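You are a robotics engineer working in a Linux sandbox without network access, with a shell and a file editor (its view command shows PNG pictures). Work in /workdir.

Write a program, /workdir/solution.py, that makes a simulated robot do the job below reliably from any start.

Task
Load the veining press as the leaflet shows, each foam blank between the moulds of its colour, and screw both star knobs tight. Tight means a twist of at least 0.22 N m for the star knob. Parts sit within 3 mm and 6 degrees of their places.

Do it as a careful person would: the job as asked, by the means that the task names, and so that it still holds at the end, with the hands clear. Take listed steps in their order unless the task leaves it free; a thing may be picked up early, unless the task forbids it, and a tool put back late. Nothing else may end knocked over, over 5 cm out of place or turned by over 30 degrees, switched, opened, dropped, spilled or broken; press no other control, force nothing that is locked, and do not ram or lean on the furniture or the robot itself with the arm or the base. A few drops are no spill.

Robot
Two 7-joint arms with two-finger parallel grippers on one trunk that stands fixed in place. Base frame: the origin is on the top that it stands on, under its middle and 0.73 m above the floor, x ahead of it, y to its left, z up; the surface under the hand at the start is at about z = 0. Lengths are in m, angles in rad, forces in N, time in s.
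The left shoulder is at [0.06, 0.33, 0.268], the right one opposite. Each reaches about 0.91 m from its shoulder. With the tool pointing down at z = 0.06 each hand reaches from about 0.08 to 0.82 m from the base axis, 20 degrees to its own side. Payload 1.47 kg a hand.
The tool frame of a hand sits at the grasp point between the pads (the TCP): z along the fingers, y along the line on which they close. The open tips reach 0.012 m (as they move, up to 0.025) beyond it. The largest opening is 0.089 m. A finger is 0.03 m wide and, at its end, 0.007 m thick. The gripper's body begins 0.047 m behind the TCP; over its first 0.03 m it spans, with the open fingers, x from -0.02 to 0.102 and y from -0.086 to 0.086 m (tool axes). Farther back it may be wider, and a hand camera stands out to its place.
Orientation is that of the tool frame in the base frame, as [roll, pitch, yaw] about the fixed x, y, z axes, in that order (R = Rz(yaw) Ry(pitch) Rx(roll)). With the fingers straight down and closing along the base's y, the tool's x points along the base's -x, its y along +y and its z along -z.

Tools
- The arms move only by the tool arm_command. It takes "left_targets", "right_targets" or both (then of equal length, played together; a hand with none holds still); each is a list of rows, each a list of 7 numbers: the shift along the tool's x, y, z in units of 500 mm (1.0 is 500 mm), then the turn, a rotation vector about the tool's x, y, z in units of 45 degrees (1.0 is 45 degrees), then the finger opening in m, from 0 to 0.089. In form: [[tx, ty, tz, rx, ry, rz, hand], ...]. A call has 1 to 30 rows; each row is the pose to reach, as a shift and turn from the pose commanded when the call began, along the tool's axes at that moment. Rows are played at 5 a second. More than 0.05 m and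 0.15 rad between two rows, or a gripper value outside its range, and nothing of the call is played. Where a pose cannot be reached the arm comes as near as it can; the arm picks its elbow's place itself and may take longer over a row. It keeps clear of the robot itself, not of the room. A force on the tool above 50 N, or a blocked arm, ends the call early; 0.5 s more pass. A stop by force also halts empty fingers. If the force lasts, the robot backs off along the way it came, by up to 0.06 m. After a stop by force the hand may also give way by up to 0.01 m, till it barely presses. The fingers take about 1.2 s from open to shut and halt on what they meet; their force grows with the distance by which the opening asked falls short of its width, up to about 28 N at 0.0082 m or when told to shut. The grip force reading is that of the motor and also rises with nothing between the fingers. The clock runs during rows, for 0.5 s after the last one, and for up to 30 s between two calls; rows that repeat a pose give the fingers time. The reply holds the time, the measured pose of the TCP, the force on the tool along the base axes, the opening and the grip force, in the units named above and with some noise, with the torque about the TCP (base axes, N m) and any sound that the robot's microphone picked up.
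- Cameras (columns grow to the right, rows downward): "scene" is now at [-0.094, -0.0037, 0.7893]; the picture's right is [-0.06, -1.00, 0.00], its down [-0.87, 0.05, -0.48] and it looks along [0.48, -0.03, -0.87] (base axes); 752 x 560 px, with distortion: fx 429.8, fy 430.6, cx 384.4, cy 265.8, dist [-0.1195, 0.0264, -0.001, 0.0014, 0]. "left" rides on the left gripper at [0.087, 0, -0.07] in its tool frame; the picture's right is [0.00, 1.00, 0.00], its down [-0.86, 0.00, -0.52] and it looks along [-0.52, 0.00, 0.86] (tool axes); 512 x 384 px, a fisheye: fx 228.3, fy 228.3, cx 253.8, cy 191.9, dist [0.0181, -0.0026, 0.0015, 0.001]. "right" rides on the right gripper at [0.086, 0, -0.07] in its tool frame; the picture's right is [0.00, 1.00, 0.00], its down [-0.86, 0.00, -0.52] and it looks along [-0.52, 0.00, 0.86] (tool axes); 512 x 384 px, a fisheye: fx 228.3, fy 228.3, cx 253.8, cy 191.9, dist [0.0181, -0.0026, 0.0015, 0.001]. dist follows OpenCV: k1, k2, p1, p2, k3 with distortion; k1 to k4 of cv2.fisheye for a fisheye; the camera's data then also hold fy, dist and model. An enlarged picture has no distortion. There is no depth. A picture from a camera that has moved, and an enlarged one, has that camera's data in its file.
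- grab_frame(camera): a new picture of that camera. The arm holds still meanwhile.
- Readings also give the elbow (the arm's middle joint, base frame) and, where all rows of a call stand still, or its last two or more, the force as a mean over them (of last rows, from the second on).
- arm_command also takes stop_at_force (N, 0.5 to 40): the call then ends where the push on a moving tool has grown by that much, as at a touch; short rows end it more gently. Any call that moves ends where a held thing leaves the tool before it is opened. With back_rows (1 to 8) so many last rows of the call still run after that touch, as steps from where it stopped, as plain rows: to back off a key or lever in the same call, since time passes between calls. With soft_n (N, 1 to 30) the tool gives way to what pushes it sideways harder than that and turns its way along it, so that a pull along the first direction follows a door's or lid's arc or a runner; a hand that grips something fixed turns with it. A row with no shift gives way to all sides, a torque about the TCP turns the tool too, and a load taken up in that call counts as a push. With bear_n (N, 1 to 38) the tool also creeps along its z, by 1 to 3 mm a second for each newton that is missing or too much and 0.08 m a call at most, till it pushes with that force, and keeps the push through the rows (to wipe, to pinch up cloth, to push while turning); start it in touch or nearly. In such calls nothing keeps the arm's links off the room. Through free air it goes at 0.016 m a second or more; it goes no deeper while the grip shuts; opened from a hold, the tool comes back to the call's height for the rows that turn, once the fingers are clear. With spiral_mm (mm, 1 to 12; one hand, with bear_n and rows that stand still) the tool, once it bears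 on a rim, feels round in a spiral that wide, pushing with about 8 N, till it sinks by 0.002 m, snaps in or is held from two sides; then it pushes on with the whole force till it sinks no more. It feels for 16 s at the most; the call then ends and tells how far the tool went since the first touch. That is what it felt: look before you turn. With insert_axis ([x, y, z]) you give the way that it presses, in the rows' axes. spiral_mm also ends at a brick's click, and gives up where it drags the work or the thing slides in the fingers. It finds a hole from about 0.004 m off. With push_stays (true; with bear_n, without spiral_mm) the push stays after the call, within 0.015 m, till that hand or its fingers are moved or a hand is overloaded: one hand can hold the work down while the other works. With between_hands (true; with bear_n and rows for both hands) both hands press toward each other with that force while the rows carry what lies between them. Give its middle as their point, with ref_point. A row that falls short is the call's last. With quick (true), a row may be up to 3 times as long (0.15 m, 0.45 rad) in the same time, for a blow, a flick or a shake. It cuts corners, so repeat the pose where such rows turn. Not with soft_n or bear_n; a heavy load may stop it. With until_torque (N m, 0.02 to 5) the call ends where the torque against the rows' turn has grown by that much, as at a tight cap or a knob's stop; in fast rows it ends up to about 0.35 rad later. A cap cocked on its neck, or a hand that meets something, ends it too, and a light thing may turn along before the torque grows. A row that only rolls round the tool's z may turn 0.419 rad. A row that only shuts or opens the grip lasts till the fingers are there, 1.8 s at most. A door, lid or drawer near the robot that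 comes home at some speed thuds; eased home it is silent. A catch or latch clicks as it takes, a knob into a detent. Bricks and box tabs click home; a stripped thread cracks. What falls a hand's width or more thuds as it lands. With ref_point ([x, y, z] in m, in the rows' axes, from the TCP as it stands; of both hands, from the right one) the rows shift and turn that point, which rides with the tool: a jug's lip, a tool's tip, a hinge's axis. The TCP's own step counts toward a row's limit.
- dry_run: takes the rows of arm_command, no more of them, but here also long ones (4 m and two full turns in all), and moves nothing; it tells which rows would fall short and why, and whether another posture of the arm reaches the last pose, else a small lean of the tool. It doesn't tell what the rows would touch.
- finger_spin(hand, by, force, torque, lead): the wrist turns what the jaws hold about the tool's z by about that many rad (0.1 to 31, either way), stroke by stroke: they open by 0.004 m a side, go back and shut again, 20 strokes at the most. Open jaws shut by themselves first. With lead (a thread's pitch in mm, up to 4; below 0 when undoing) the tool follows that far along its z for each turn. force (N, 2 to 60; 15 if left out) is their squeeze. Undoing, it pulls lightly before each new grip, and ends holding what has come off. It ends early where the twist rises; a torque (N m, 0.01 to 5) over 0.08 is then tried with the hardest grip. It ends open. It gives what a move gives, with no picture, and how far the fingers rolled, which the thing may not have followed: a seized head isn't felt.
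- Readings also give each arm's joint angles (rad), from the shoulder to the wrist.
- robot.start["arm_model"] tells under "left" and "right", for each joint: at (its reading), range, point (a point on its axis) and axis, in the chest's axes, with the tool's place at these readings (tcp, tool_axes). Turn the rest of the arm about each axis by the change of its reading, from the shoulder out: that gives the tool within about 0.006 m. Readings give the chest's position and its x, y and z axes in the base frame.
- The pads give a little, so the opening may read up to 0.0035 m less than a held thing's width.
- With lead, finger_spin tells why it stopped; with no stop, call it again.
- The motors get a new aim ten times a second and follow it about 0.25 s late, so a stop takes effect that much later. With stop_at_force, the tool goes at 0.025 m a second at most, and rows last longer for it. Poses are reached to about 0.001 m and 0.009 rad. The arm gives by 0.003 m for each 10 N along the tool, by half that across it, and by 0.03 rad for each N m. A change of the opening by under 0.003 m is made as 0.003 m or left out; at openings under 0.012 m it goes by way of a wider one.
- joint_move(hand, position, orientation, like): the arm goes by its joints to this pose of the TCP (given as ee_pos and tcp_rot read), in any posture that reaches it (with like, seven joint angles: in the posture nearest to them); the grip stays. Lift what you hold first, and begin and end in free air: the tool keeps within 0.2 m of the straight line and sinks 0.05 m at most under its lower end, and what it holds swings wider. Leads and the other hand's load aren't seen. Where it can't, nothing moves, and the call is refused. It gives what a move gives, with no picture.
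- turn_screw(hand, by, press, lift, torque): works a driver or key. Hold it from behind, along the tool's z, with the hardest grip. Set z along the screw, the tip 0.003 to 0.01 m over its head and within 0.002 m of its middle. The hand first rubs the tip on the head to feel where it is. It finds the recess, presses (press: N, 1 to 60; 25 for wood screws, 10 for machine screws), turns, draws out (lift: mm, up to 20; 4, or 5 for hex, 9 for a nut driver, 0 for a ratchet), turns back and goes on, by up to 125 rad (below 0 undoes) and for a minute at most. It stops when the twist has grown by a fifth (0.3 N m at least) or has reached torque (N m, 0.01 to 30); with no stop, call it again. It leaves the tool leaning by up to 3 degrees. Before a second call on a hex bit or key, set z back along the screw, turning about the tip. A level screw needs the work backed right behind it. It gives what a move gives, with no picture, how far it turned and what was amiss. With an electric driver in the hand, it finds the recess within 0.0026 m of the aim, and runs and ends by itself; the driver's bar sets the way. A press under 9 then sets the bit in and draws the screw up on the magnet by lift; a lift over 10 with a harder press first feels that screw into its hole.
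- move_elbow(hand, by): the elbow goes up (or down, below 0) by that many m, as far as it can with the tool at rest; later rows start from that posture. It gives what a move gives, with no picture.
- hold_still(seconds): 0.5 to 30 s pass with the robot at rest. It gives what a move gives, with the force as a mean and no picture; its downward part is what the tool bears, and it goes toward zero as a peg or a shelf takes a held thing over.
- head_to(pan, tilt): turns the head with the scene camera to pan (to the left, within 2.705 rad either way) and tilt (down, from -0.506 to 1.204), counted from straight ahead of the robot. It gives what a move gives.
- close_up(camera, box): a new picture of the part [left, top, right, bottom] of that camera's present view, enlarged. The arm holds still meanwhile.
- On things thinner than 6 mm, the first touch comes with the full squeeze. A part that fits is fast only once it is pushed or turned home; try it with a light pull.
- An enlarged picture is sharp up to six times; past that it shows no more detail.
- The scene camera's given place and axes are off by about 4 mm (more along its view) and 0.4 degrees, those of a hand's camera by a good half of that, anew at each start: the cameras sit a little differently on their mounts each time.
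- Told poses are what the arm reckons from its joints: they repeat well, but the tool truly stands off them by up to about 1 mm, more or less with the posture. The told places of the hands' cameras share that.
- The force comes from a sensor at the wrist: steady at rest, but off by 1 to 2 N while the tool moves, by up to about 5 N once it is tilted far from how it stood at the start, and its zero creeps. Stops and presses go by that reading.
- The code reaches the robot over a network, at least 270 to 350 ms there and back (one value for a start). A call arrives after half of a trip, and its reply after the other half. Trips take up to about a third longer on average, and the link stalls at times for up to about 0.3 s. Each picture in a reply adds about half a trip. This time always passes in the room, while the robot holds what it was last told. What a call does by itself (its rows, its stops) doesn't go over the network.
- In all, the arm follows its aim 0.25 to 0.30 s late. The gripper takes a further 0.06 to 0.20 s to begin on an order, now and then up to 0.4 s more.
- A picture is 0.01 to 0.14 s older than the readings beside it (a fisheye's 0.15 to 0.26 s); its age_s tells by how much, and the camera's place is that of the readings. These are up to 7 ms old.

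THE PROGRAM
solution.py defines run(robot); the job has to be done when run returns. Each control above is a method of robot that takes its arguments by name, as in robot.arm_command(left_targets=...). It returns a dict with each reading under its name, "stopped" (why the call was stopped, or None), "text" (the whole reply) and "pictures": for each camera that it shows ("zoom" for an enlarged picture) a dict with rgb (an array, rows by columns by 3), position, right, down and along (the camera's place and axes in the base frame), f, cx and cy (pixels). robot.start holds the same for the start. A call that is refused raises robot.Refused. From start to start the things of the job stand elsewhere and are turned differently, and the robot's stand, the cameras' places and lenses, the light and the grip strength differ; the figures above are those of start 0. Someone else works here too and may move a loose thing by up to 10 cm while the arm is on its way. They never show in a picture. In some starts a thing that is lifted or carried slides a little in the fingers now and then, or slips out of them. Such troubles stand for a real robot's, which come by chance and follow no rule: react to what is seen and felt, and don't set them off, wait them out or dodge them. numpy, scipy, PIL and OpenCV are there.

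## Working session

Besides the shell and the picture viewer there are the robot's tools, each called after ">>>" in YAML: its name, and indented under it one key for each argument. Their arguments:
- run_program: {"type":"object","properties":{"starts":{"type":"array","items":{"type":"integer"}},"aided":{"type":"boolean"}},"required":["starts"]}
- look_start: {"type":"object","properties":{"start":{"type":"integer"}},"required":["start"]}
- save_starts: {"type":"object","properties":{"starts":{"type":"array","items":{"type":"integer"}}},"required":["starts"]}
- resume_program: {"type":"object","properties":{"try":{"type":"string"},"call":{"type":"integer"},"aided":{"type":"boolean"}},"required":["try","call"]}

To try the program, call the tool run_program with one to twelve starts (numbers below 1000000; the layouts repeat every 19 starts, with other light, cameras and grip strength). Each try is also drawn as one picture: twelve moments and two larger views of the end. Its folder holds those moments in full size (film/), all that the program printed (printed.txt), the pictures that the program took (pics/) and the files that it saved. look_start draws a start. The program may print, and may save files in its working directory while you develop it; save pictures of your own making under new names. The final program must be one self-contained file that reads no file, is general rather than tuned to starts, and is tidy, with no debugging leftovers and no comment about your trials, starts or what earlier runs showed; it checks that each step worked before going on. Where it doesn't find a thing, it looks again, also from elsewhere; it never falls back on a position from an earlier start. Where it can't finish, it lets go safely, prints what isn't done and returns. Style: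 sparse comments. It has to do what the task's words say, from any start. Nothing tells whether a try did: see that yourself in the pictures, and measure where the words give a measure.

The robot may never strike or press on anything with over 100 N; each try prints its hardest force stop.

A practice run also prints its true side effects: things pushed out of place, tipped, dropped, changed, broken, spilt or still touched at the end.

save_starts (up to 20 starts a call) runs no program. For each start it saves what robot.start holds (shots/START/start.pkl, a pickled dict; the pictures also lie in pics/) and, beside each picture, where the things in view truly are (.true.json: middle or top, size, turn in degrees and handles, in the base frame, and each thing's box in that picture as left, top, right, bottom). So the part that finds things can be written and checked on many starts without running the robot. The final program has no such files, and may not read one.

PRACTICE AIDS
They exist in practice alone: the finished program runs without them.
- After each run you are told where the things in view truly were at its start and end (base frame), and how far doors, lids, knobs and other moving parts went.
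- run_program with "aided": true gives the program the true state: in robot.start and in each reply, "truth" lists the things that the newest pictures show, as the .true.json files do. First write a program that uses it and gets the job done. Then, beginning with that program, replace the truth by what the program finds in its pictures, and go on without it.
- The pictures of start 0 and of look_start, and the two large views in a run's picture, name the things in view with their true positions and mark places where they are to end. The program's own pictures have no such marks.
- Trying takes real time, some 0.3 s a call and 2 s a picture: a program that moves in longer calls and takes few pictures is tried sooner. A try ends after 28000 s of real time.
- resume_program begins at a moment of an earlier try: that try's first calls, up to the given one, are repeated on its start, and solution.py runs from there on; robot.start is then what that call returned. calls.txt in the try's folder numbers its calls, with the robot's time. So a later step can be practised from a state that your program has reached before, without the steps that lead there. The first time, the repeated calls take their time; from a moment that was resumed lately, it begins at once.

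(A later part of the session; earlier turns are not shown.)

```bash
cd /workdir && cat devlog.py x2.py rp.py lg.sh stats.py mkresume.py resume.py build.sh ed.py; ls runs
```

```text
# ---- development logging
import pickle, time, traceback, functools, base64
np.set_printoptions(precision=2, suppress=True, linewidth=200)
LOG = open('dev.txt', 'w')
REC = []
NOW = [0, 0.0]
def dlog(*a):
    print(f'{NOW[0]:4d} {NOW[1]:6.1f}', *a, file=LOG, flush=True)
def dsc(T): return f'{T[:3,3]*1000} r{spin_of(T[:3,:3])*1000}'
def wrapm(cls, name, after):
    f = getattr(cls, name)
    @functools.wraps(f)
    def g(self, *a, **k):
        r = f(self, *a, **k)
        try: after(self, r, *a, **k)
        except Exception as e: dlog('logerr', name, repr(e))
        return r
    setattr(cls, name, g)
class Recorder:
    def __init__(s, robot): s.robot = robot; s.start = robot.start; s.Refused = robot.Refused
    def __getattr__(s, name):
        def f(**k):
            NOW[0] += 1
            try: r = getattr(s.robot, name)(**k)
            except s.Refused as e:
                REC.append((name, k, str(e))); dlog('REFUSED', name, e); raise
            NOW[1] = r.get('time_s', NOW[1])
            REC.append((name, k, {**r, 'pictures': {c: {a: b for a, b in p.items() if a != 'rgb'} for c, p in r.get('pictures', {}).items()}}))
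            if name != 'close_up':
                for h in ('left', 'right'):
                    if k.get('hand') == h or h + '_targets' in k:
                        o = {a: b for a, b in k.items() if a not in ('hand', 'position', 'orientation', 'like') and 'targets' not in a}
                        dlog('  .', name[:5], h[0], len(k.get(h + '_targets', [])) or '', o or '', np.array(r[h + '_ee_pos']) * 1000, 'q', np.array(r[h + '_joint angles']), 'F', r[h + '_wrist_force'], 'Mz', r[h + '_moment'][2], 'w', r[h + '_gripper_width'], r[h + '_finger_force'], (r['stopped'] or '')[:110])
            return r
        return f
wrapm(Rig, 'gather', lambda s, r, *a, **k: dlog('gather', a[1:] if len(a) > 1 and len(a[1]) < 5 else '', 'missing', [n for n in PARTS if s.missing(n) > 0]))
wrapm(Rig, 'survey', lambda s, r: [dlog('thing', t.shape.name, dsc(t.T)) for t in [s.board] + s.things()] + [dlog('casts', s.casts, 'scene', s.scene_correction[:3, 3] * 1000)])
wrapm(Rig, 'calibrate', lambda s, r, arm: dlog('calib', arm.name, r.x * 1000, 'med', np.percentile(abs(r.fun), (50, 90)), dsc(s.base.T)))
wrapm(Rig, 'inspect', lambda s, r, arm, t: dlog('inspect', t.shape.name, r, dsc(t.T)))
wrapm(Rig, 'measure_base', lambda s, r, *a, **k: dlog('base', dsc(s.base.T)))
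wrapm(Handler, 'pick', lambda s, p, *a, **k: dlog('picked', p.thing.shape.name, p.arm.name, 'cost', round(p.cost, 2), 'lean', round(lean(p.thing.T @ p.grasp.T), 2), 'open', round(p.opening, 4), 'hold', dsc(p.arm.held.T)))
wrapm(Handler, 'measure_hold', lambda s, r, arm: dlog('hold', round(r, 2), dsc(inverse(pose(R=DOWN)) @ arm.held.T)))
wrapm(Job, 'view_seat', lambda s, r, arm, seat: dlog('SEAT', seat.name, None if r is None else dsc(inverse(s.seat_pose(seat)) @ r)))
wrapm(Handler, 'shift', lambda s, r, t: dlog('SHIFT', t.shape.name, r))
wrapm(Handler, 'drag', lambda s, r, t: dlog('SHIFT drag', t.shape.name, r))
wrapm(Rig, 'scrutinize', lambda s, r, shot, shape, *a: dlog('scrutinize', shape.name, round(r[0], 2), r[1] is not None and dsc(r[1])))
wrapm(Job, 'measure_knob', lambda s, r, arm, seat: dlog('knob', dsc(s.rig.seated[seat].T)))
wrapm(Job, 'tighten', lambda s, r, arm, idle: dlog('TIGHT', r, idle, arm.reading('moment')))
_veins = veins
def veins(*a):
    v = _veins(*a); dlog('veins', round(v, 4)); return v
wrapm(Arm, 'move', lambda s, r, T, **k: dlog('    miss', (s.tool[:3, 3] - T[:3, 3]) * 1000, spin_of(s.tool[:3, :3] @ T[:3, :3].T) * 1000))
STATES = {}
def dump(job):
    r = job.rig; seats = job.seats
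    tt = lambda t: (t.shape.name, t.T.copy()) if t else None
    STATES[NOW[0]] = dict(board=tt(r.board), base=tt(r.base), loose=[tt(t) for t in r.loose], seated={seats.index(s): tt(t) for s, t in r.seated.items()},
        casts=dict(r.casts), scene=r.scene_correction, arms={n: (a.correction, a.aim, a.opening, tt(a.held), a.held_width, a.parked) for n, a in r.arms.items()})
def restore(job, st):
    r = job.rig; seats = job.seats
    tt = lambda t: Thing(SHAPES[t[0]], t[1]) if t else None
    r.board, r.base, r.loose = tt(st['board']), tt(st['base']), [tt(t) for t in st['loose']]
    r.seated = {seats[i]: tt(t) for i, t in st['seated'].items()}
    r.casts, r.scene_correction = st['casts'], st['scene']; r.surveyed = True
    for n, a in r.arms.items():
        a.correction, a.aim, a.opening, h, a.held_width = st['arms'][n][:5]; a.held = tt(h)
        y = r.board.T[1, 3]
        a.parked = st['arms'][n][5] if len(st['arms'][n]) > 5 else a.posture(downward((0.37, y - a.side * 0.42, 0.3), math.pi - a.side * 0.3))[0]
def marked(cls, name):
    f = getattr(cls, name)
    def g(self, *a, **k):
        dump(self); dlog('MARK', name, *[getattr(x, 'name', '') for x in a]); return f(self, *a, **k)
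    setattr(cls, name, g)
for _n in ('fill', 'screw', 'regroup'):
    if hasattr(Job, _n): marked(Job, _n)
RESUME = None
_init = Job.__init__
def init(self, robot):
    if RESUME:
        start, st, call = pickle.loads(base64.b64decode(RESUME))
        for p in start['pictures'].values(): p['rgb'] = np.zeros(p['rgb'], np.uint8)
        now = robot.start; robot.start = start; NOW[0] = call
    _init(self, robot)
    if RESUME:
        self.rig.state.update(now); restore(self, st)
    JOBS.append(self)
JOBS = []
Job.__init__ = init
_print = print
_run = run
def run(robot):
    global print
    def print(*a, **k):
        if 'file' not in k: dlog('PRINT', *a)
        if 'file' in k or ':' not in a[0] or 'Traceback' in a[0]: _print(*a, **k)
    t0 = time.process_time()
    try: _run(Recorder(robot))
    except Exception:
        print(traceback.format_exc()[-1500:])
    finally:
        if JOBS: dump(JOBS[0])
        pickle.dump((JOBS[0].rig.robot.start, REC), open('rec.pkl', 'wb')); pickle.dump(STATES, open('states.pkl', 'wb'))
        _print('calls', NOW[0], 'time', NOW[1], 'cpu', round(time.process_time() - t0))
_insert = Job.insert
DROP = dict(rng=None, names=None)
def insert(self, arm, seat, goal):
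    if DROP['rng'] is None:
        DROP['rng'] = rng = np.random.default_rng(int(np.asarray(self.rig.robot.start['pictures']['scene']['rgb']).sum()) + 1)
        DROP['names'] = list(rng.choice(13, 4, replace=False))
    rng, k = DROP['rng'], self.seats.index(seat)
    if k in DROP['names']:
        DROP['names'].remove(k)
        T = self.above(arm, goal @ inverse(arm.held.T)); s = min(1.0, rng.uniform(0.35, 1.2))
        q = arm.joints + s * (arm.posture(T)[0] - arm.joints); p, R, _ = links(arm.side, q[None])
        V = pose(p[0], spin(np.append(rng.normal(0, 0.1, 2), 0)) @ R[0]); V = shifted(V, max(0, self.above(arm, V)[2, 3] - V[2, 3]) * UP)
        way = (T - arm.aim)[:3, 3] * (1, 1, 0); way *= 0.02 * (1.1 - s) / (norm(way) + 1e-6)
        try: arm.travel(V, q)
        except Trouble as t:
            if not arm.held: raise
        dlog('SHIFT DROP', seat.name, round(s, 2), (carry(inverse(self.rig.base.T), arm.tool[:3, 3]) * 1000).round())
        arm.opening = arm.held_width + 0.008
        arm.play([arm.row(shifted(arm.aim, way * n)) for n in (1, 2, 3)], shifted(arm.aim, 3 * way))
        arm.check_hold()
    _insert(self, arm, seat, goal)
Job.insert = insert
"""offline helpers: load a try's record and pictures"""
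from tv import *
import pickle,os
def rundir(r): a,b=r.split('_'); return f'/workdir/runs/{a}_start{b}'
def load(r):
    d=rundir(r); start,rec=pickle.load(open(d+'/rec.pkl','rb'))
    zs=sorted(glob.glob(d+'/pics/*_zoom.png'),key=lambda p:int(os.path.basename(p).split('_')[0])); k=0; files={}
    for i,(n,a,rep) in enumerate(rec):
        if n=='close_up' and isinstance(rep,dict): files[i+1]=zs[k]; k+=1
    return start,rec,files
class Refused(Exception): pass
class End(BaseException): pass
class Replay:
    Refused=Refused
    def __init__(s,r,upto=10**9):
        s.start,s.rec,s.files=load(r); s.n=0; s.upto=upto
    def __getattr__(s,name):
        def f(**k):
            if s.n>=min(len(s.rec),s.upto): raise End
            n,a,rep=s.rec[s.n]; s.n+=1
            if n!=name: print('DIVERGED at',s.n,n,name); raise End
            if isinstance(rep,str): raise Refused(rep)
            if n=='close_up': rep['pictures']['zoom']['rgb']=cv2.imread(s.files[s.n])[:,:,::-1].copy()
            return rep
        return f
def pics(r,calls,cols=3,size=420,out='/tmp/o.png'):
    _,_,files=load(r); ims=[]
    for c in calls:
        if c in files:
            im=cv2.imread(files[c]); im=cv2.resize(im,(size,size*im.shape[0]//im.shape[1]),interpolation=cv2.INTER_AREA); im=cv2.copyMakeBorder(im,0,size-im.shape[0],0,0,0)
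            cv2.putText(im,str(c),(4,18),0,0.6,(0,255,255),2); ims.append(im)
    tile(ims,cols,out)
def tile(ims,cols=3,out='/tmp/o.png'):
    ims=ims+[np.zeros_like(ims[0])]*(-len(ims)%cols)
    cv2.imwrite(out,np.vstack([np.hstack(ims[i:i+cols]) for i in range(0,len(ims),cols)]))
def state(r,call):
    R=Replay(r); job=Job(R); st=pickle.load(open(rundir(r)+'/states.pkl','rb'))[call]
    for n,a,rep in R.rec[:call]:
        if isinstance(rep,dict): job.rig.state.update(rep)
    src=open('/workdir/devlog.py').read(); ns=dict(globals()); exec(src[src.index('def restore'):src.index('def marked')],ns)
    ns['restore'](job,st); R.n=call
    return job
def at(r,mark,call):
    """job with the state of a mark, its readings brought up to a call, the replay set to go on from there"""
    job=state(r,mark); R=job.rig.robot
    for n,a,rep in R.rec[mark:call]:
        if isinstance(rep,dict): job.rig.state.update(rep)
    R.n=call
    for a in job.rig.arms.values(): a.aim=a.tool
    return job
if __name__=='__main__':
    cs=[]
    for a in sys.argv[2:]:
        cs+=list(range(int(a.split('-')[0]),int(a.split('-')[-1])+1))
    pics(sys.argv[1],cs)
#!/bin/bash
# lg.sh RUN [from-call to-call [width]]: short log, or the full one in a range of calls (Q=1 keeps joints)
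f=/workdir/runs/${1%%_*}_start${1##*_}/dev.txt
if [ -z "$2" ]; then grep 'PRINT\|SHIFT\|TIGHT\|REFUSED' $f | sed 's/  */ /g' | uniq -f2 | cut -c1-130
else awk -v a=$2 -v b=$3 '$1>=a && $1<=b' $f | grep -v ' miss ' | sed 's/stop_at_force/saf/; s/  */ /g; s/stopped in row//' | { [ -z "$Q" ] && sed 's/q \[[^]]*\] //' || cat; } | uniq -f2 | cut -c1-${4:-150}; fi
import sys,glob,re
for f in sorted(glob.glob(f'runs/{sys.argv[1]}*/dev.txt')):
    out=[];cur=None
    for l in open(f):
        p=l.split()
        if len(p)<3: continue
        if p[2]=='picked':
            i=p.index('cost'); cur=[''.join(w[0] for w in p[3:i-1])+p[i-1][0].upper(),0,0,0]; out.append(cur)
        elif p[2]=='hold' and cur: cur[1]+=1
        elif p[2]=='MARK': cur=None
        elif cur and 'spiral' in l: cur[2]+=1
        if cur and ' F [' in l:
            F=[float(x) for x in l.split(' F [')[1].split(']')[0].split(',')]; cur[3]=max(cur[3],(F[0]**2+F[1]**2)**.5)
    print(f.split('/')[1],' '.join(f"{n}{h}{'s'*s}/{F:.0f}" for n,h,s,F in out))
import sys,pickle,base64,glob
d='runs/'+sys.argv[1]; call=int(sys.argv[2])
start=pickle.load(open(d+'/rec.pkl','rb'))[0]; st=pickle.load(open(d+'/states.pkl','rb'))[call]
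start=dict(start); start['pictures']={c:{**p,'rgb':getattr(p['rgb'],'shape',p['rgb'])} for c,p in start['pictures'].items()}
if len(sys.argv)>3: call=int(sys.argv[3])
open('resume.py','w').write('RESUME = '+repr(base64.b64encode(pickle.dumps((start,st,call),2)).decode())+'\n')
RESUME = 'gAJ9cQAoWAcAAABzdG9wcGVkcQFOWAQAAAB0ZXh0cQJY7QIAAHRpbWVfczogMC4wCmxlZnRfZWVfcG9zOiBbMC4zODkyLCAwLjA0NDYsIDAuMjc5OV0KbGVmdF90Y3Bfcm90OiBbLTMuMTQxLCAwLjAsIDMuMTQxXQpsZWZ0X3dyaXN0X2ZvcmNlOiBbMC4wLCAwLjAsIDAuMF0KbGVmdF9tb21lbnQ6IFswLjAsIDAuMCwgMC4wXQpsZWZ0X2dyaXBwZXJfd2lkdGg6IDAuMDg4NwpsZWZ0X2Zpbmdlcl9mb3JjZTogMC4wCmxlZnRfam9pbnQgYW5nbGVzOiBbMC43MDIsIC0wLjE0MSwgMC4wMTIsIDIuMDQ2LCAwLjAwMiwgMS4yMzcsIC0yLjQyOF0KbGVmdF9lbGJvdzogWzAuMDY4MSwgMC4zMjI5LCAwLjU2NjFdCnJpZ2h0X2VlX3BvczogWzAuNTUyNywgLTAuMzQ1OSwgMC4yNTYxXQpyaWdodF90Y3Bfcm90OiBbLTMuMTQsIDAuMCwgMy4xNDFdCnJpZ2h0X3dyaXN0X2ZvcmNlOiBbMC4wLCAwLjAsIDAuMF0KcmlnaHRfbW9tZW50OiBbMC4wLCAwLjAsIDAuMF0KcmlnaHRfZ3JpcHBlcl93aWR0aDogMC4wODg3CnJpZ2h0X2Zpbmdlcl9mb3JjZTogMC4wCnJpZ2h0X2pvaW50IGFuZ2xlczogWzEuNzk2LCAtMC42MjcsIC0xLjUxMywgMS44NSwgLTAuNjQxLCAxLjM3OSwgLTIuNzA0XQpyaWdodF9lbGJvdzogWzAuMTQ5MSwgLTAuNDgyOSwgMC41MDcxXQpjaGVzdCBwb3NpdGlvbjogWy0wLjAsIC0wLjAsIDAuMjY4MV0KY2hlc3QgYXhlczogW1sxLjAsIDAuMDAwNCwgMC4wXSwgWy0wLjAwMDQsIDEuMCwgMC4wXSwgWzAuMCwgMC4wLCAxLjBdXQpoZWFkIHBhbiwgdGlsdDogWy0wLjE1NSwgMS4wNThdcQNYBgAAAHRpbWVfc3EERwAAAAAAAAAAWAsAAABsZWZ0X2VlX3Bvc3EFXXEGKEc/2OinHeaa1Ec/ptXPqs2ehEc/0enhsImgJ2VYDAAAAGxlZnRfdGNwX3JvdHEHXXEIKEfACSDEm6XjVEcAAAAAAAAAAEdACSDEm6XjVGVYEAAAAGxlZnRfd3Jpc3RfZm9yY2VxCV1xCihHAAAAAAAAAABHAAAAAAAAAABHAAAAAAAAAABlWAsAAABsZWZ0X21vbWVudHELXXEMKEcAAAAAAAAAAEcAAAAAAAAAAEcAAAAAAAAAAGVYEgAAAGxlZnRfZ3JpcHBlcl93aWR0aHENRz+2tQsPJ7swWBEAAABsZWZ0X2Zpbmdlcl9mb3JjZXEORwAAAAAAAAAAWBEAAABsZWZ0X2pvaW50IGFuZ2xlc3EPXXEQKEc/5nbItDlYEEe/wgxJul41P0c/iJN0vGp++kdAAF41P3ztkUc/YGJN0vGp/Ec/88rAgxJumEfAA2yLQ5WBBmVYCgAAAGxlZnRfZWxib3dxEV1xEihHP7FvAGjbi6xHP9SqZML4N7VHP+Idfb9If8xlWAwAAAByaWdodF9lZV9wb3NxE11xFChHP+Gvt+kP+XJHv9YjOcDr7fpHP9Bj8UEgW8BlWA0AAAByaWdodF90Y3Bfcm90cRVdcRYoR8AJHrhR64UfRwAAAAAAAAAAR0AJIMSbpeNUZVgRAAAAcmlnaHRfd3Jpc3RfZm9yY2VxF11xGChHAAAAAAAAAABHAAAAAAAAAABHAAAAAAAAAABlWAwAAAByaWdodF9tb21lbnRxGV1xGihHAAAAAAAAAABHAAAAAAAAAABHAAAAAAAAAABlWBMAAAByaWdodF9ncmlwcGVyX3dpZHRocRtHP7a1Cw8nuzBYEgAAAHJpZ2h0X2Zpbmdlcl9mb3JjZXEcRwAAAAAAAAAAWBIAAAByaWdodF9qb2ludCBhbmdsZXNxHV1xHihHP/y8an752yNHv+QQYk3S8apHv/g1P3ztkWhHP/2ZmZmZmZpHv+SDEm6XjVBHP/YQYk3S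8apHwAWhysCDEm9lWAsAAAByaWdodF9lbGJvd3EfXXEgKEc/wxW1c+qzaEe/3ufVZs9B8kc/4Dopx3mmtWVYDgAAAGNoZXN0IHBvc2l0aW9ucSFdcSIoR4AAAAAAAAAAR4AAAAAAAAAARz/RKIznA6+4ZVgKAAAAY2hlc3QgYXhlc3EjXXEkKF1xJShHP/AAAAAAAABHPzo24uscQy1HAAAAAAAAAABlXXEmKEe/Ojbi6xxDLUc/8AAAAAAAAEcAAAAAAAAAAGVdcScoRwAAAAAAAAAARwAAAAAAAAAARz/wAAAAAAAAZWVYDgAAAGhlYWQgcGFuLCB0aWx0cShdcSkoR7/D1wo9cKPXRz/w7ZFocrAhZVgIAAAAcGljdHVyZXNxKn1xKyhYBQAAAHNjZW5lcSx9cS0oWAgAAABwb3NpdGlvbnEuY251bXB5Ll9jb3JlLm11bHRpYXJyYXkKX3JlY29uc3RydWN0CnEvY251bXB5Cm5kYXJyYXkKcTBLAIVxMWNfY29kZWNzCmVuY29kZQpxMlgBAAAAYnEzWAYAAABsYXRpbjFxNIZxNVJxNodxN1JxOChLAUsDhXE5Y251bXB5CmR0eXBlCnE6WAIAAABmOHE7iYiHcTxScT0oSwNYAQAAADxxPk5OTkr/////Sv////9LAHRxP2KJaDJYJQAAAMK7wrjCjQbDsBbCuMK/wpTDtgZfwphMwoXCv8K/fR04Z0TDqT9xQGg0hnFBUnFCdHFDYlgFAAAAcmlnaHRxRGgvaDBLAIVxRWg2h3FGUnFHKEsBSwOFcUhoPYloMlgiAAAAT0ATYcODw5PDg8K/IsO9w7Z1w6DCnMOvwr8AAAAAAAAAAHFJaDSGcUpScUt0cUxiWAQAAABkb3ducU1oL2gwSwCFcU5oNodxT1JxUChLAUsDhXFRaD2JaDJYIgAAAMKWwrIMccKswovDq8K/wr99HThnRMOBP34dOGdEacOfwr9xUmg0hnFTUnFUdHFVYlgFAAAAYWxvbmdxVmgvaDBLAIVxV2g2h3FYUnFZKEsBSwOFcVpoPYloMlgnAAAAwoJzRsKUw7YGw58/w5vDuX5qwrx0wrPCv1InwqDCicKww6HDq8K/cVtoNIZxXFJxXXRxXmJYAQAAAGZxX0dAe4szMzMzM1gCAAAAY3hxYEdAeAZmZmZmZlgCAAAAY3lxYUdAcJzMzMzMzVgCAAAAZnlxYkdAe5mZmZmZmlgEAAAAZGlzdHFjaC9oMEsAhXFkaDaHcWVScWYoSwFLBYVxZ2g9iWgyWDkAAABkO8OfT8KNwpfCvsK/RiV1AsKaCMKbP8O8wqnDscOSTWJQwr/Dh8K6wrjCjQbDsFY/AAAAAAAAAABxaGg0hnFpUnFqdHFrYlgFAAAAbW9kZWxxbFgGAAAAcmFkaWFscW1YBQAAAGFnZV9zcW5HP7YEGJN0vGpYAwAAAHJnYnFvTTACTfACSwOHcXB1WAUAAAByaWdodHFxfXFyKFgIAAAAcG9zaXRpb25xc2gvaDBLAIVxdGg2h3F1UnF2KEsBSwOFcXdoPYloMlgkAAAAOGdEaW/DsMOdP8OPZsOVw6dqK8OWwr9mw7fDpGHCocOWw5Q/cXhoNIZxeVJxenRxe2JYBQAAAHJpZ2h0cXxoL2gwSwCFcX1oNodxflJxfyhLAUsDhXGAaD2JaDJYHAAAAGEyVTAqwqlTPwAAAAAAAMOwP2EyVTAqwqkzwr9xgWg0hnGCUnGDdHGEYlgEAAAAZG93bnGFaC9oMEsAhXGGaDaHcYdScYgoSwFLA4VxiWg9iWgyWCMAAABtVn3CrsK2YsOrPy1DHMOrw6I2SsK/wq1pw55xworCjsOgP3GKaDSGcYtScYx0cY1iWAUAAABhbG9uZ3GOaC9oMEsAhXGPaDaHcZBScZEoSwFLA4Vxkmg9iWgyWCUAAADCrWnDnnHCisKOw6A/wpLDi39Iwr99TcK/bVZ9wq7CtmLDq8K/cZNoNIZxlFJxlXRxlmJoX0dAbImZmZmZmlgCAAAAY3hxl0dAb7mZmZmZmlgCAAAAY3lxmEdAZ/zMzMzMzVgCAAAAZnlxmUdAbImZmZmZmlgEAAAAZGlzdHGaaC9oMEsAhXGbaDaHcZxScZ0oSwFLBIVxnmg9iWgyWC8AAAB/w7s6cMOOwojCkj/ClMO2Bl/CmExlwr/Dun5qwrx0wpNYP8O8wqnDscOSTWJQP3GfaDSGcaBScaF0caJiWAUAAABtb2RlbHGjWAcAAABmaXNoZXllcaRYBQAAAGFnZV9zcaVHP8nbItDlYEJob02AAU0AAksDh3GmdVgEAAAAbGVmdHGnfXGoKFgIAAAAcG9zaXRpb25xqWgvaDBLAIVxqmg2h3GrUnGsKEsBSwOFca1o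PYloMlgnAAAAw5vDuX5qwrx0w5M/wr8OwpwzwqLCtMKnP8KIw7TDm8OXwoFzw5Y/ca5oNIZxr1JxsHRxsWJYBQAAAHJpZ2h0cbJoL2gwSwCFcbNoNodxtFJxtShLAUsDhXG2aD2JaDJYIAAAAC1DHMOrw6I2GsK/AAAAAAAAw7A/w7zCqcOxw5JNYkA/cbdoNIZxuFJxuXRxumJYBAAAAGRvd25xu2gvaDBLAIVxvGg2h3G9UnG+KEsBSwOFcb9oPYloMlgiAAAAwqnCpE5AE2HDqz8tQxzDq8OiNhrCv1R0JMKXw7/CkMOgP3HAaDSGccFSccJ0ccNiWAUAAABhbG9uZ3HEaC9oMEsAhXHFaDaHccZScccoSwFLA4VxyGg9iWgyWCEAAABUdCTCl8O/wpDDoD9hMlUwKsKpQz/CqcKkTkATYcOrwr9xyWg0hnHKUnHLdHHMYmhfR0BsiZmZmZmaWAIAAABjeHHNR0BvuZmZmZmaWAIAAABjeXHOR0Bn/MzMzMzNWAIAAABmeXHPR0BsiZmZmZmaWAQAAABkaXN0cdBoL2gwSwCFcdFoNodx0lJx0yhLAUsEhXHUaD2JaDJYLwAAAH/Duzpww47CiMKSP8KUw7YGX8KYTGXCv8O6fmrCvHTCk1g/w7zCqcOxw5JNYlA/cdVoNIZx1lJx13Rx2GJYBQAAAG1vZGVscdlYBwAAAGZpc2hleWVx2lgFAAAAYWdlX3Nx20c/yXjU/fO2RmhvTYABTQACSwOHcdx1dVgJAAAAYXJtX21vZGVscd19cd4oaKd9cd8oWAIAAABhdHHgXXHhKEc/5naJyhi9Zke/whhpg1FYuEc/iKhtcfNiY0dAAFzgdfb9Ikc/XKwIMSbpeUc/88384xUNrkfAA2xmkFfReGVYBQAAAHJhbmdlceJdceMoXXHkKEfACG9EkSmIkEdACG9EkSmIkGVdceUoR8AAMlb/wRXfR0AAedXko4MnZV1x5ihHwAhvRJEpiJBHQAhvRJEpiJBlXXHnKEe/qs7uDzyz5UdACUW8AaNuL2VdcegoR8AIb0SRKYiQR0AIb0SRKYiQZV1x6ShHv/qHaews5GVHQAjagElme19lXXHqKEfACG9EkSmIkEdACG9EkSmIkGVlWAUAAABwb2ludHHrXXHsKF1x7ShHP664UeuFHrhHP9UeuFHrhR9HAAAAAAAAAABlXXHuKEc/rrhR64UeuEc/1R64UeuFH0cAAAAAAAAAAGVdce8oRz+dLxqfvnbJRz/W0ojOcDr7Rz/SkP+XJHRUZV1x8ChHP7FbVz6rNnpHP9SlenhsImhHP9MKPXCj1wplXXHxKEc/1TjvNNahYkc/uBbwBo24u0c/0I6Kcd5prWVdcfIoRz/VOO801qFiRz+4FvAGjbi7Rz/Qjopx3mmtZV1x8yhHP9jlYEGJN0xHP6a7mMfigkFHP8SylenhsIplZVgEAAAAYXhpc3H0XXH1KF1x9ihHAAAAAAAAAABHAAAAAAAAAABHv/AAAAAAAABlXXH3KEc/5Kpkwvg3tUc/6G6XjU/fO0cAAAAAAAAAAGVdcfgoRz+7hR64UeuFR7+3RTjvNNahR7/vrhR64UeuZV1x+ShHP+T0HyEtdzJHP+gvg3tKIzpHP1vaURnOB19lXXH6KEe/5t0vGp++d0c/48nuy/sVtUc/1PDYRNATqWVdcfsoRz/k8NhE0BOpRz/oMspXp4bCRwAAAAAAAAAAZV1x/ChHPyo24uscQy1Hvyo24uscQy1HP/AAAAAAAABlZVgGAAAAc2xpZGVzcf1dcf4oiYmJiYmJiWVYAwAAAHRjcHH/XXIAAQAAKEc/2OVgQYk3TEc/pruYx+KCQUc/iF8G9pRGdGVYCQAAAHRvb2xfYXhlc3IBAQAAXXICAQAAKF1yAwEAAChHv/AAAAAAAABHvzOpKjBVMmFHPyo24uscQy1lXXIEAQAAKEe/M6kqMFUyYUc/8AAAAAAAAEc/Kjbi6xxDLWVdcgUBAAAoR78qNuLrHEMtRz8qNuLrHEMtR7/wAAAAAAAAZWV1aHF9cgYBAAAoaOBdcgcBAAAoRz/8ugpSaVlgR7/kDNyHVPN3R7/4NKIznA6/Rz/9mc4HX2/SR7/keBg/keZHRz/2EytV7x/eR8AFoSg5BC2MZWjiXXIIAQAAKF1yCQEAAChHwAhvRJEpiJBHQAhvRJEpiJBlXXIKAQAAKEfAADJW/8EV30dAAHnV5KODJ2VdcgsBAAAoR8AIb0SRKYiQR0AIb0SRKYiQZV1yDAEAAChHv6rO7g88s+VHQAlFvAGjbi9lXXINAQAAKEfACG9EkSmIkEdACG9EkSmIkGVdcg4BAAAoR7/6h2nsLORlR0AI2oBJZntfZV1yDwEAAChHwAhv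RJEpiJBHQAhvRJEpiJBlZWjrXXIQAQAAKF1yEQEAAChHP664UeuFHrhHv9UeuFHrhR9HAAAAAAAAAABlXXISAQAAKEc/rrhR64UeuEe/1R64UeuFH0cAAAAAAAAAAGVdchMBAAAoRz+5KjBVMmF8R7/f1wo9cKPXRz/OYx+KCQLeZV1yFAEAAChHP8ML4N7SiM5Hv97wBo24usdHP86eGwiaAnVlXXIVAQAAKEc/3vaURnOB2Ee/2DLKV6eGwkc/zhE0BOpKjGVdchYBAAAoRz/e9pRGc4HYR7/YMspXp4bCRz/OETQE6kqMZV1yFwEAAChHP+Gu5jH4oJBHv9Yk3S8an75HP8GmtQsPJ7tlZWj0XXIYAQAAKF1yGQEAAChHAAAAAAAAAABHAAAAAAAAAABHP/AAAAAAAABlXXIaAQAAKEe/7zJhfBvaUUe/zIFvAGjbjEcAAAAAAAAAAGVdchsBAAAoRz/At4A0bcXWR7/iSowVTJhfRz/p7FbVz6rOZV1yHAEAAChHv85FocrAgxJHP+jQ5WBBiTdHP+K7mMfigkFlXXIdAQAAKEc/7HbItDlYEEc/2pKjBVMmGEe/yGjbi6xxDWVdch4BAAAoR7/bFBIFvAGjRz/s/sVtXPqtR79KNuLrHEMtZV1yHwEAAChHvzOpKjBVMmFHv1BiTdLxqfxHv/AAAAAAAABlZWj9XXIgAQAAKImJiYmJiYllaP9dciEBAAAoRz/hrhR64UeuR7/WKCQLeANHR7+IXwb2lEZ0ZWoBAQAAXXIiAQAAKF1yIwEAAChHv/AAAAAAAABHP1BiTdLxqfxHPzOpKjBVMmFlXXIkAQAAKEc/UGJN0vGp/Ec/8AAAAAAAAEe/UGJN0vGp/GVdciUBAAAoR78zqSowVTJhR79QYk3S8an8R7/wAAAAAAAAZWV1dXV9ciYBAAAoWAUAAABib2FyZHInAQAAaicBAABoL2gwSwCFcigBAABoNodyKQEAAFJyKgEAAChLAUsESwSGcisBAABoOlgCAAAAZjhyLAEAAImIh3ItAQAAUnIuAQAAKEsDaD5OTk5K/////0r/////SwB0ci8BAABiiWgyWKMAAADDhMOtAMO2w7HDv8OvP8OJwqo4wqPClMO5bcK/AAAAAAAAAAByfmUlP8OYw5c/w4nCqjjCo8KUw7ltP8OEw60Aw7bDscO/w68/AAAAAAAAAABRPwogwoATwqbCvwAAAAAAAAAAAAAAAAAAAAAAAAAAAADDsD8Aw4LDlQjDly3DkMK+AAAAAAAAAAAAAAAAAAAAAAAAAAAAAAAAAAAAAAAAw7A/cjABAABoNIZyMQEAAFJyMgEAAHRyMwEAAGKGcjQBAABYBAAAAGJhc2VyNQEAAGo1AQAAaC9oMEsAhXI2AQAAaDaHcjcBAABScjgBAAAoSwFLBEsEhnI5AQAAai4BAACJaDJYngAAAMKKPU7DusO/w7/Drz/CncObcX4eFyM/AAAAAAAAAADDl1jDmsOcQGnDlT/CncObcX4eFyPCv8KKPU7DusO/w7/Drz8AAAAAAAAAADQOwrt2w6fCoMKowr8AAAAAAAAAAAAAAAAAAAAAAAAAAAAAw7A/w5hJw6XDqsOxMng/AAAAAAAAAAAAAAAAAAAAAAAAAAAAAAAAAAAAAAAAw7A/cjoBAABoNIZyOwEAAFJyPAEAAHRyPQEAAGKGcj4BAABYBQAAAGxvb3Nlcj8BAABdckABAAAoWBAAAAB1cHBlciBsZWFmIG1vdWxkckEBAABoL2gwSwCFckIBAABoNodyQwEAAFJyRAEAAChLAUsESwSGckUBAABqLgEAAIloMli2AAAAwqg3w7rDssO/w7/Drz9dOXTDisKSw54sP0HDgsKXCFzDgsKVPnzChTDDjkvCi8OSP8KLw6xdw4rCksOeLMK/PjnDusOyw7/Dv8OvP8Kew5paKcOfZsKAwr5iERodwo1uw4w/REt+YMOSw4LClcK+UE3Cl8O1amTCgD7DpMO9w7/Dv8O/w7/Drz8Iwrcsw7LDrcKNeD8AAAAAAAAAAAAAAAAAAAAAAAAAAAAAAAAAAAAAAADDsD9yRgEAAGg0hnJHAQAAUnJIAQAAdHJJAQAAYoZySgEAAFgRAAAAdXBwZXIgcGV0YWwgbW91bGRySwEAAGgvaDBLAIVyTAEAAGg2h3JNAQAAUnJOAQAAKEsBSwRLBIZyTwEAAGouAQAAiWgyWK0AAAAaK8O4w5bDv8O/w68/w6XCqjDCkD7CnznCv1whBMKCw5cgwoM+w7DCnUPDhsKLw7HDmD/DqcOGNcKQPsKfOT8tK8O4w5bDv8O/w68/QFUMTjIYwoHCvjXDqigvCmjDjD8fBF9qIR/Cg8K+wp5sP1McGsKBPlvDv8O/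w7/Dv8O/w68/SsO6e8KeHn94PwAAAAAAAAAAAAAAAAAAAAAAAAAAAAAAAAAAAAAAAMOwP3JQAQAAaDSGclEBAABSclIBAAB0clMBAABihnJUAQAAWAMAAABiYXJyVQEAAGgvaDBLAIVyVgEAAGg2h3JXAQAAUnJYAQAAKEsBSwRLBIZyWQEAAGouAQAAiWgyWK0AAAA5TQ7DjMOgw7/Drz9pR8OeTMO/V3bCv0oUCsKHEjnDhcK+NRFHT2PDisOeP14Bw7dMw79Xdj9BwrgOw4zDoMO/w68/BzjDpMK6wr9rwqI+w6h9YX3DlVTCqMK/LMOWcHfCjzLDhT7CmQdkwo46w6LCosK+GcKKw7/Dv8O/w7/Drz/Cs8OdLGEqwqV4PwAAAAAAAAAAAAAAAAAAAAAAAAAAAAAAAAAAAAAAAMOwP3JaAQAAaDSGclsBAABSclwBAAB0cl0BAABihnJeAQAAWAQAAABrbm9icl8BAABoL2gwSwCFcmABAABoNodyYQEAAFJyYgEAAChLAUsESwSGcmMBAABqLgEAAIloMliwAAAAwrF7EcOyHcO/w68/wrUhw6RXw4QRwo4/MlTDi8OJRcKYwo8+KRs5HnHDqcOSPxfCgsOjV8OEEcKOwr8eexHDsh3Dv8OvP0ZqBR1HI8KUwr5fXxXDhjbCsMOZwr/CogkwUGQXwpDCvsO8VsK/QljDp8KTPnHDvcO/w7/Dv8O/w68/wojDmMOvwp3CgcKMeD8AAAAAAAAAAAAAAAAAAAAAAAAAAAAAAAAAAAAAAADDsD9yZAEAAGg0hnJlAQAAUnJmAQAAdHJnAQAAYoZyaAEAAGpfAQAAaC9oMEsAhXJpAQAAaDaHcmoBAABScmsBAAAoSwFLBEsEhnJsAQAAai4BAACJaDJYugAAAEkHw7Ebw5vDv8OvP8K0wpzDtQ7Ch0t4wr/DlVbCgMOPaWbCkz7ChMKQW3skwrzDmD98HcO3DsKHS3g/MwfDsRvDm8O/w68/wo3DtMOKwr0/w5bCk8K+wq4zQRlgwpTDmMK/w7jDh8KsbjRIwpPCvibDsMOsEcKew7PCkz7DvsO8w7/Dv8O/w7/Drz/CnMO7wqHDlMOQwox4PwAAAAAAAAAAAAAAAAAAAAAAAAAAAAAAAAAAAAAAAMOwP3JtAQAAaDSGcm4BAABScm8BAAB0cnABAABihnJxAQAAWAYAAAB3YXNoZXJycgEAAGgvaDBLAIVycwEAAGg2h3J0AQAAUnJ1AQAAKEsBSwRLBIZydgEAAGouAQAAiWgyWLkAAAB/w5wsw4XDv8O/w68/w6gHe33DjcKtPsK/wpl7w70DIsKSwovCvsKUw5TCp3jDrlrDkj/CmMKOwol9w43CrT4/IMOcLMOFw7/Dv8OvP8KLUCg4f8OcwpA+w7REw43CsTY1w5PCv8OWw6xnPhfCjsKLPsOBw6gYBSbDnsKQwr4lw77Dv8O/w7/Dv8OvP8KLw4JjaU7CqsKMPwAAAAAAAAAAAAAAAAAAAAAAAAAAAAAAAAAAAAAAAMOwP3J3AQAAaDSGcngBAABScnkBAAB0cnoBAABihnJ7AQAAanIBAABoL2gwSwCFcnwBAABoNodyfQEAAFJyfgEAAChLAUsESwSGcn8BAABqLgEAAIloMljAAAAAw4TCrVdNw7/Dv8OvP8OYYcOXLMKJwrtKwr/DiMKnwoLDlCzChsKIwr5vw7ZcGcKLwrDDmD/ClMK+w5wswonCu0o/wpbCrVdNw7/Dv8OvPyPCjwTDh8KUw73Ciz7DgjLCrcKocC3Dk8K/wqdPw6jDhlPCgMKIPsK7wqUnWsKzAsKMwr7CpsO+w7/Dv8O/w7/Drz8Kw5trwpXDuMKpwow/AAAAAAAAAAAAAAAAAAAAAAAAAAAAAAAAAAAAAAAAw7A/coABAABoNIZygQEAAFJyggEAAHRygwEAAGKGcoQBAABYCwAAAHBldGFsIGJsYW5rcoUBAABoL2gwSwCFcoYBAABoNodyhwEAAFJyiAEAAChLAUsESwSGcokBAABqLgEAAIloMli2AAAAw7rCqsKkw77Dv8O/w68/Igo3dwjCoxI/wo19Vk85wo5EPsKqwp/CinDDh8Ovw5g/w4URN3cIwqMSwr/DusKqwqTDvsO/w7/Drz9cYMKZw4F0w4YnPjDDs8OaOnoyw4I/E8Ktw7HCnB3CjkTCvhxnw5vDl8Ozw4cnwr7Dv8O/w7/Dv8O/w7/Drz80w5XCksKJH2HCkD8AAAAAAAAAAAAAAAAAAAAAAAAAAAAAAAAAAAAAAADDsD9yigEAAGg0hnKLAQAAUnKMAQAAdHKNAQAAYoZyjgEAAFgGAAAAc2xlZXZlco8BAABoL2gwSwCFcpABAABoNodykQEAAFJykgEAAChL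AUsESwSGcpMBAABqLgEAAIloMlizAAAAbsOZwqIfe3jDrz8/wo07UcKgL8OHP8KYw6jCgQLCo3TClcK+w78nwoNYw7HCvMOdP1TCgTtRwqAvw4fCv2/DmsKiH3t4w68/wovDoUJoMMKRwpI+BClmeSjDqMOJwr9tVAcfw4V2wpg+w4xVesKaO8K/wozCvsObw7zDv8O/w7/Dv8OvP8KQw67DoHzDtcKMeD8AAAAAAAAAAAAAAAAAAAAAAAAAAAAAAAAAAAAAAADDsD9ylAEAAGg0hnKVAQAAUnKWAQAAdHKXAQAAYoZymAEAAGqPAQAAaC9oMEsAhXKZAQAAaDaHcpoBAABScpsBAAAoSwFLBEsEhnKcAQAAai4BAACJaDJYvgAAADo2woDCv2XCucOvPxLCuygsw5HDhMOAwr/DicOzFsO4w71uwp/CvsONw5MbR8K6wpnDkD/Cq8OeKCzDkcOEw4A/bTPCgMK/ZcK5w68/w6LCrk3CpxbCtsKiPhpqc8K1w7bDqcK2wr81wqZHMMKTQsKaPsKJwprCuMKsw6jCm8Kkwr7Cq8O2w7/Dv8O/w7/Drz/DtMKowpNNNcKNeD8AAAAAAAAAAAAAAAAAAAAAAAAAAAAAAAAAAAAAAADDsD9ynQEAAGg0hnKeAQAAUnKfAQAAdHKgAQAAYoZyoQEAAFgKAAAAbGVhZiBibGFua3KiAQAAaC9oMEsAhXKjAQAAaDaHcqQBAABScqUBAAAoSwFLBEsEhnKmAQAAai4BAACJaDJYswAAAMKqwpfDmWFQwqvDrz/DoAYYw4F8W8OCPw4vFD3CvMK6e8K+w6drwrEywqHDuMOUP8KkBhjDgXxbw4LCv8OawpfDmWFQwqvDrz9Pw6QhR8Kyw7BYPirCgMKDw4tOw6fCuD84DMKWAEVWfD7Cj8KaAB7DgcKMQcK+w43Dv8O/w7/Dv8O/w68/w4bCuMOgCC7Ci3g/AAAAAAAAAAAAAAAAAAAAAAAAAAAAAAAAAAAAAAAAw7A/cqcBAABoNIZyqAEAAFJyqQEAAHRyqgEAAGKGcqsBAABlWAYAAABzZWF0ZWRyrAEAAH1yrQEAAChLAFgQAAAAbG93ZXIgbGVhZiBtb3VsZHKuAQAAaC9oMEsAhXKvAQAAaDaHcrABAABScrEBAAAoSwFLBEsEhnKyAQAAai4BAACJaDJYogAAAGrCgEt4w77Dv8OvP8KHwqHDnSfCosOKUz8AAAAAAAAAAADCsFjDu8KhEUM/wofCocOdJ8Kiw4pTwr9qwoBLeMO+w7/Drz8AAAAAAAAAAMO1w4oawpnCiGjCoz8AAAAAAAAAAAAAAAAAAAAAAAAAAAAAw7A/w7DCpGLDgcO7QsKIPwAAAAAAAAAAAAAAAAAAAAAAAAAAAAAAAAAAAAAAAMOwP3KzAQAAaDSGcrQBAABScrUBAAB0crYBAABihnK3AQAASwFYEQAAAGxvd2VyIHBldGFsIG1vdWxkcrgBAABoL2gwSwCFcrkBAABoNodyugEAAFJyuwEAAChLAUsESwSGcrwBAABqLgEAAIloMlieAAAAWzQUDMO/w7/Drz8Yw7fCosK0ZjxPwr8AAAAAAAAAAADClFXCrz5FSMK/GMO3wqLCtGY8Tz9bNBQMw7/Dv8OvPwAAAAAAAAAAw7XCnW3DncK9w6nCosK/AAAAAAAAAAAAAAAAAAAAAAAAAAAAAMOwP3jDlzfCscOfw6rCiD8AAAAAAAAAAAAAAAAAAAAAAAAAAAAAAAAAAAAAAADDsD9yvQEAAGg0hnK+AQAAUnK/AQAAdHLAAQAAYoZywQEAAHVYBQAAAGNhc3RzcsIBAAB9csMBAAAoWAUAAABzY2VuZXLEAQAAaC9oMEsAhXLFAQAAaDaHcsYBAABScscBAAAoSwFLAoVyyAEAAGouAQAAiWgyWBoAAADCsEfDoXo8w5HCnMK/wpDDgsO1KCzDpcKEP3LJAQAAaDSGcsoBAABScssBAAB0cswBAABiWAQAAABsZWZ0cs0BAABoL2gwSwCFcs4BAABoNodyzwEAAFJy0AEAAChLAUsChXLRAQAAai4BAACJaDJYFgAAABvCr8Kbwq1XO33Cv2wrw6tIP8KZaj9y0gEAAGg0hnLTAQAAUnLUAQAAdHLVAQAAYlgFAAAAcmlnaHRy1gEAAGgvaDBLAIVy1wEAAGg2h3LYAQAAUnLZAQAAKEsBSwKFctoBAABqLgEAAIloMlgYAAAAAEFewrTDrMKzcT/Cl8ODEMKUNsOCcMK/ctsBAABoNIZy3AEAAFJy3QEAAHRy3gEAAGJ1asQBAABoL2gwSwCFct8BAABoNody4AEAAFJy4QEAAChLAUsESwSGcuIBAABqLgEAAIloMliNAAAAAAAAAAAAw7A/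AAAAAAAAAAAAAAAAAAAAAMKAw5TDpsKGEm1vwr8AAAAAAAAAAAAAAAAAAMOwPwAAAAAAAAAAwqBywqLCr8KjCGw/AAAAAAAAAAAAAAAAAAAAAAAAAAAAAMOwPwAAAAAAAAAAAAAAAAAAAAAAAAAAAAAAAAAAAAAAAAAAAAAAAAAAw7A/cuMBAABoNIZy5AEAAFJy5QEAAHRy5gEAAGJYBAAAAGFybXNy5wEAAH1y6AEAAChqzQEAAChoL2gwSwCFcukBAABoNody6gEAAFJy6wEAAChLAUsESwSGcuwBAABqLgEAAIloMliwAAAAbDh0PMOmw7/Drz8Nw4pVwqbDgcOhcz/DuwvChsOkcXVQPwB0wr/CshdEYD/CrMKawonDkMOow51zwr/DmxLCiMKRw5nDv8OvP8OjJMKCw5LDhMKtbcK/wojClVvCgHs7YcK/ADhaWSDCv1DCv3/Dm8OqDnXCo20/Q0bDhi3DscO/w68/AChcw7NKw4AAwr8AAAAAAAAAAAAAAAAAAAAAAAAAAAAAAAAAAAAAAADDsD9y7QEAAGg0hnLuAQAAUnLvAQAAdHLwAQAAYmgvaDBLAIVy8QEAAGg2h3LyAQAAUnLzAQAAKEsBSwRLBIZy9AEAAGouAQAAiWgyWLAAAABXLBXCkMO2w7/Drz9FwqLCuy9ywpNowr/DinPCgUrCnMKAwrTCvsKKH2PDrlpCw5I/wpHDpMOwUXLCk2jCv8OHwobCimPDtsO/w6/Cv8KracKzwpYbwrI6wr9Iw6F6FMKuR8KxPwAAAAAAAGDCux81K3YjwrI6P0tNdcOTw7/Dv8Ovwr/DhcKPMXctIcOHPwAAAAAAAAAAAAAAAAAAAAAAAAAAAAAAAAAAAAAAAMOwP3L1AQAAaDSGcvYBAABScvcBAAB0cvgBAABiRz+ZFocrAgxKTkc/ncxj8UEgXGgvaDBLAIVy+QEAAGg2h3L6AQAAUnL7AQAAKEsBSweFcvwBAABqLgEAAIloMlhXAAAAw4vCoUXCtsOzw73DhMK/EsKDw4DDisKhRcOiwr/Dm8O5fmrCvHTCkz9tw6fDu8Kpw7HDkgJAexTCrkfDoXrChD/Dg8O1KFzCj8OCw7U/MzMzMzMzw4M/cv0BAABoNIZy/gEAAFJy/wEAAHRyAAIAAGJ0cgECAABq1gEAAChoL2gwSwCFcgICAABoNodyAwIAAFJyBAIAAChLAUsESwSGcgUCAABqLgEAAIloMlirAAAAw6ERwqZyw6nDv8OvP1FqDE3DoTZkwr8dw7RGw4tcFXA/AHF1ZcOGwpVYP8KDXSonLC1kP1XDlsOMK8O4w7/Drz8Yw4ouwrTDtWJTP8KuwoDDuMK7PMKXVj8iw5w2wqJoGHDCv8Oow7LCmMORVzpTwr/Dpk1OXcOuw7/Drz8Aw5YPwr7DgcODVcK/AAAAAAAAAAAAAAAAAAAAAAAAAAAAAAAAAAAAAAAAw7A/cgYCAABoNIZyBwIAAFJyCAIAAHRyCQIAAGJoL2gwSwCFcgoCAABoNodyCwIAAFJyDAIAAChLAUsESwSGcg0CAABqLgEAAIloMli4AAAALsKbw4rDjFXCiMOuPzgiwq0KcSjDk8K/d8KSw68CJ8KLY8K/QMKkw5/Cvg7CnMOXP8OOc8Opw5xZKMOTwr8Aw7NnRFnCiMOuwr/DmcKCw6NrKMOOYz9aw7XCucOaworDvcOdwr/CkcOkw7BRcsKTaMK/w5IDJFoKGFrCv8O+w6ovw6fDs8O/w6/Cv8OnHcKnw6hILsOTPwAAAAAAAAAAAAAAAAAAAAAAAAAAAAAAAAAAAAAAAMOwP3IOAgAAaDSGcg8CAABSchACAAB0chECAABiRz+2tQsPJ7swTkcAAAAAAAAAAGgvaDBLAIVyEgIAAGg2h3ITAgAAUnIUAgAAKEsBSweFchUCAABqLgEAAIloMlhQAAAAw50kBsKBwpVDw5vCvxBYOcK0w4h2w57Cv3sUwq5Hw6F6dD9Iw6F6FMKuRwJAw7p+asK8dMKTaD8xCMKsHFpkw7U/wrgewoXDq1HCuMK+wr9yFgIAAGg0hnIXAgAAUnIYAgAAdHIZAgAAYnRyGgIAAHV1S1aHchsCAAAu'
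#!/bin/bash
# usage: build.sh [extra files]  -> solution.py
cd /workdir && cat src/[a-z]_*.py "$@" > solution.py && python -c "import ast;ast.parse(open('solution.py').read())"
def sub(path, pairs):
    path='/workdir/'+path; s=open(path).read()
    for a,b in pairs:
        assert s.count(a)==1,(path,a,s.count(a))
        s=s.replace(a,b)
    open(path,'w').write(s)
def between(path,a,b,new):
    path='/workdir/'+path; s=open(path).read(); assert s.count(a)==1,a
    i=s.index(a); j=s.index(b,i+1) if b else len(s)
    open(path,'w').write(s[:i]+new+s[j:])
002_start0
003_start1
004_start1
005_start1
006_start1
007_start1
008_start1
008_start13
008_start3
008_start7
009_start1
009_start13
009_start3
009_start7
010_start1
011_start1
012_start0
012_start10
012_start12
012_start15
012_start2
012_start4
012_start5
012_start6
012_start8
012_start9
013_start0
013_start11
013_start12
013_start14
013_start15
013_start16
013_start17
013_start2
013_start4
013_start5
013_start6
013_start8
014_start17
015_start17
016_start19
016_start20
016_start22
016_start25
016_start26
016_start27
016_start28
016_start29
016_start32
016_start34
016_start36
016_start37
017_start26
018_start17
019_start38
019_start40
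019_start42
019_start43
019_start44
019_start46
019_start49
019_start50
019_start52
019_start54
```

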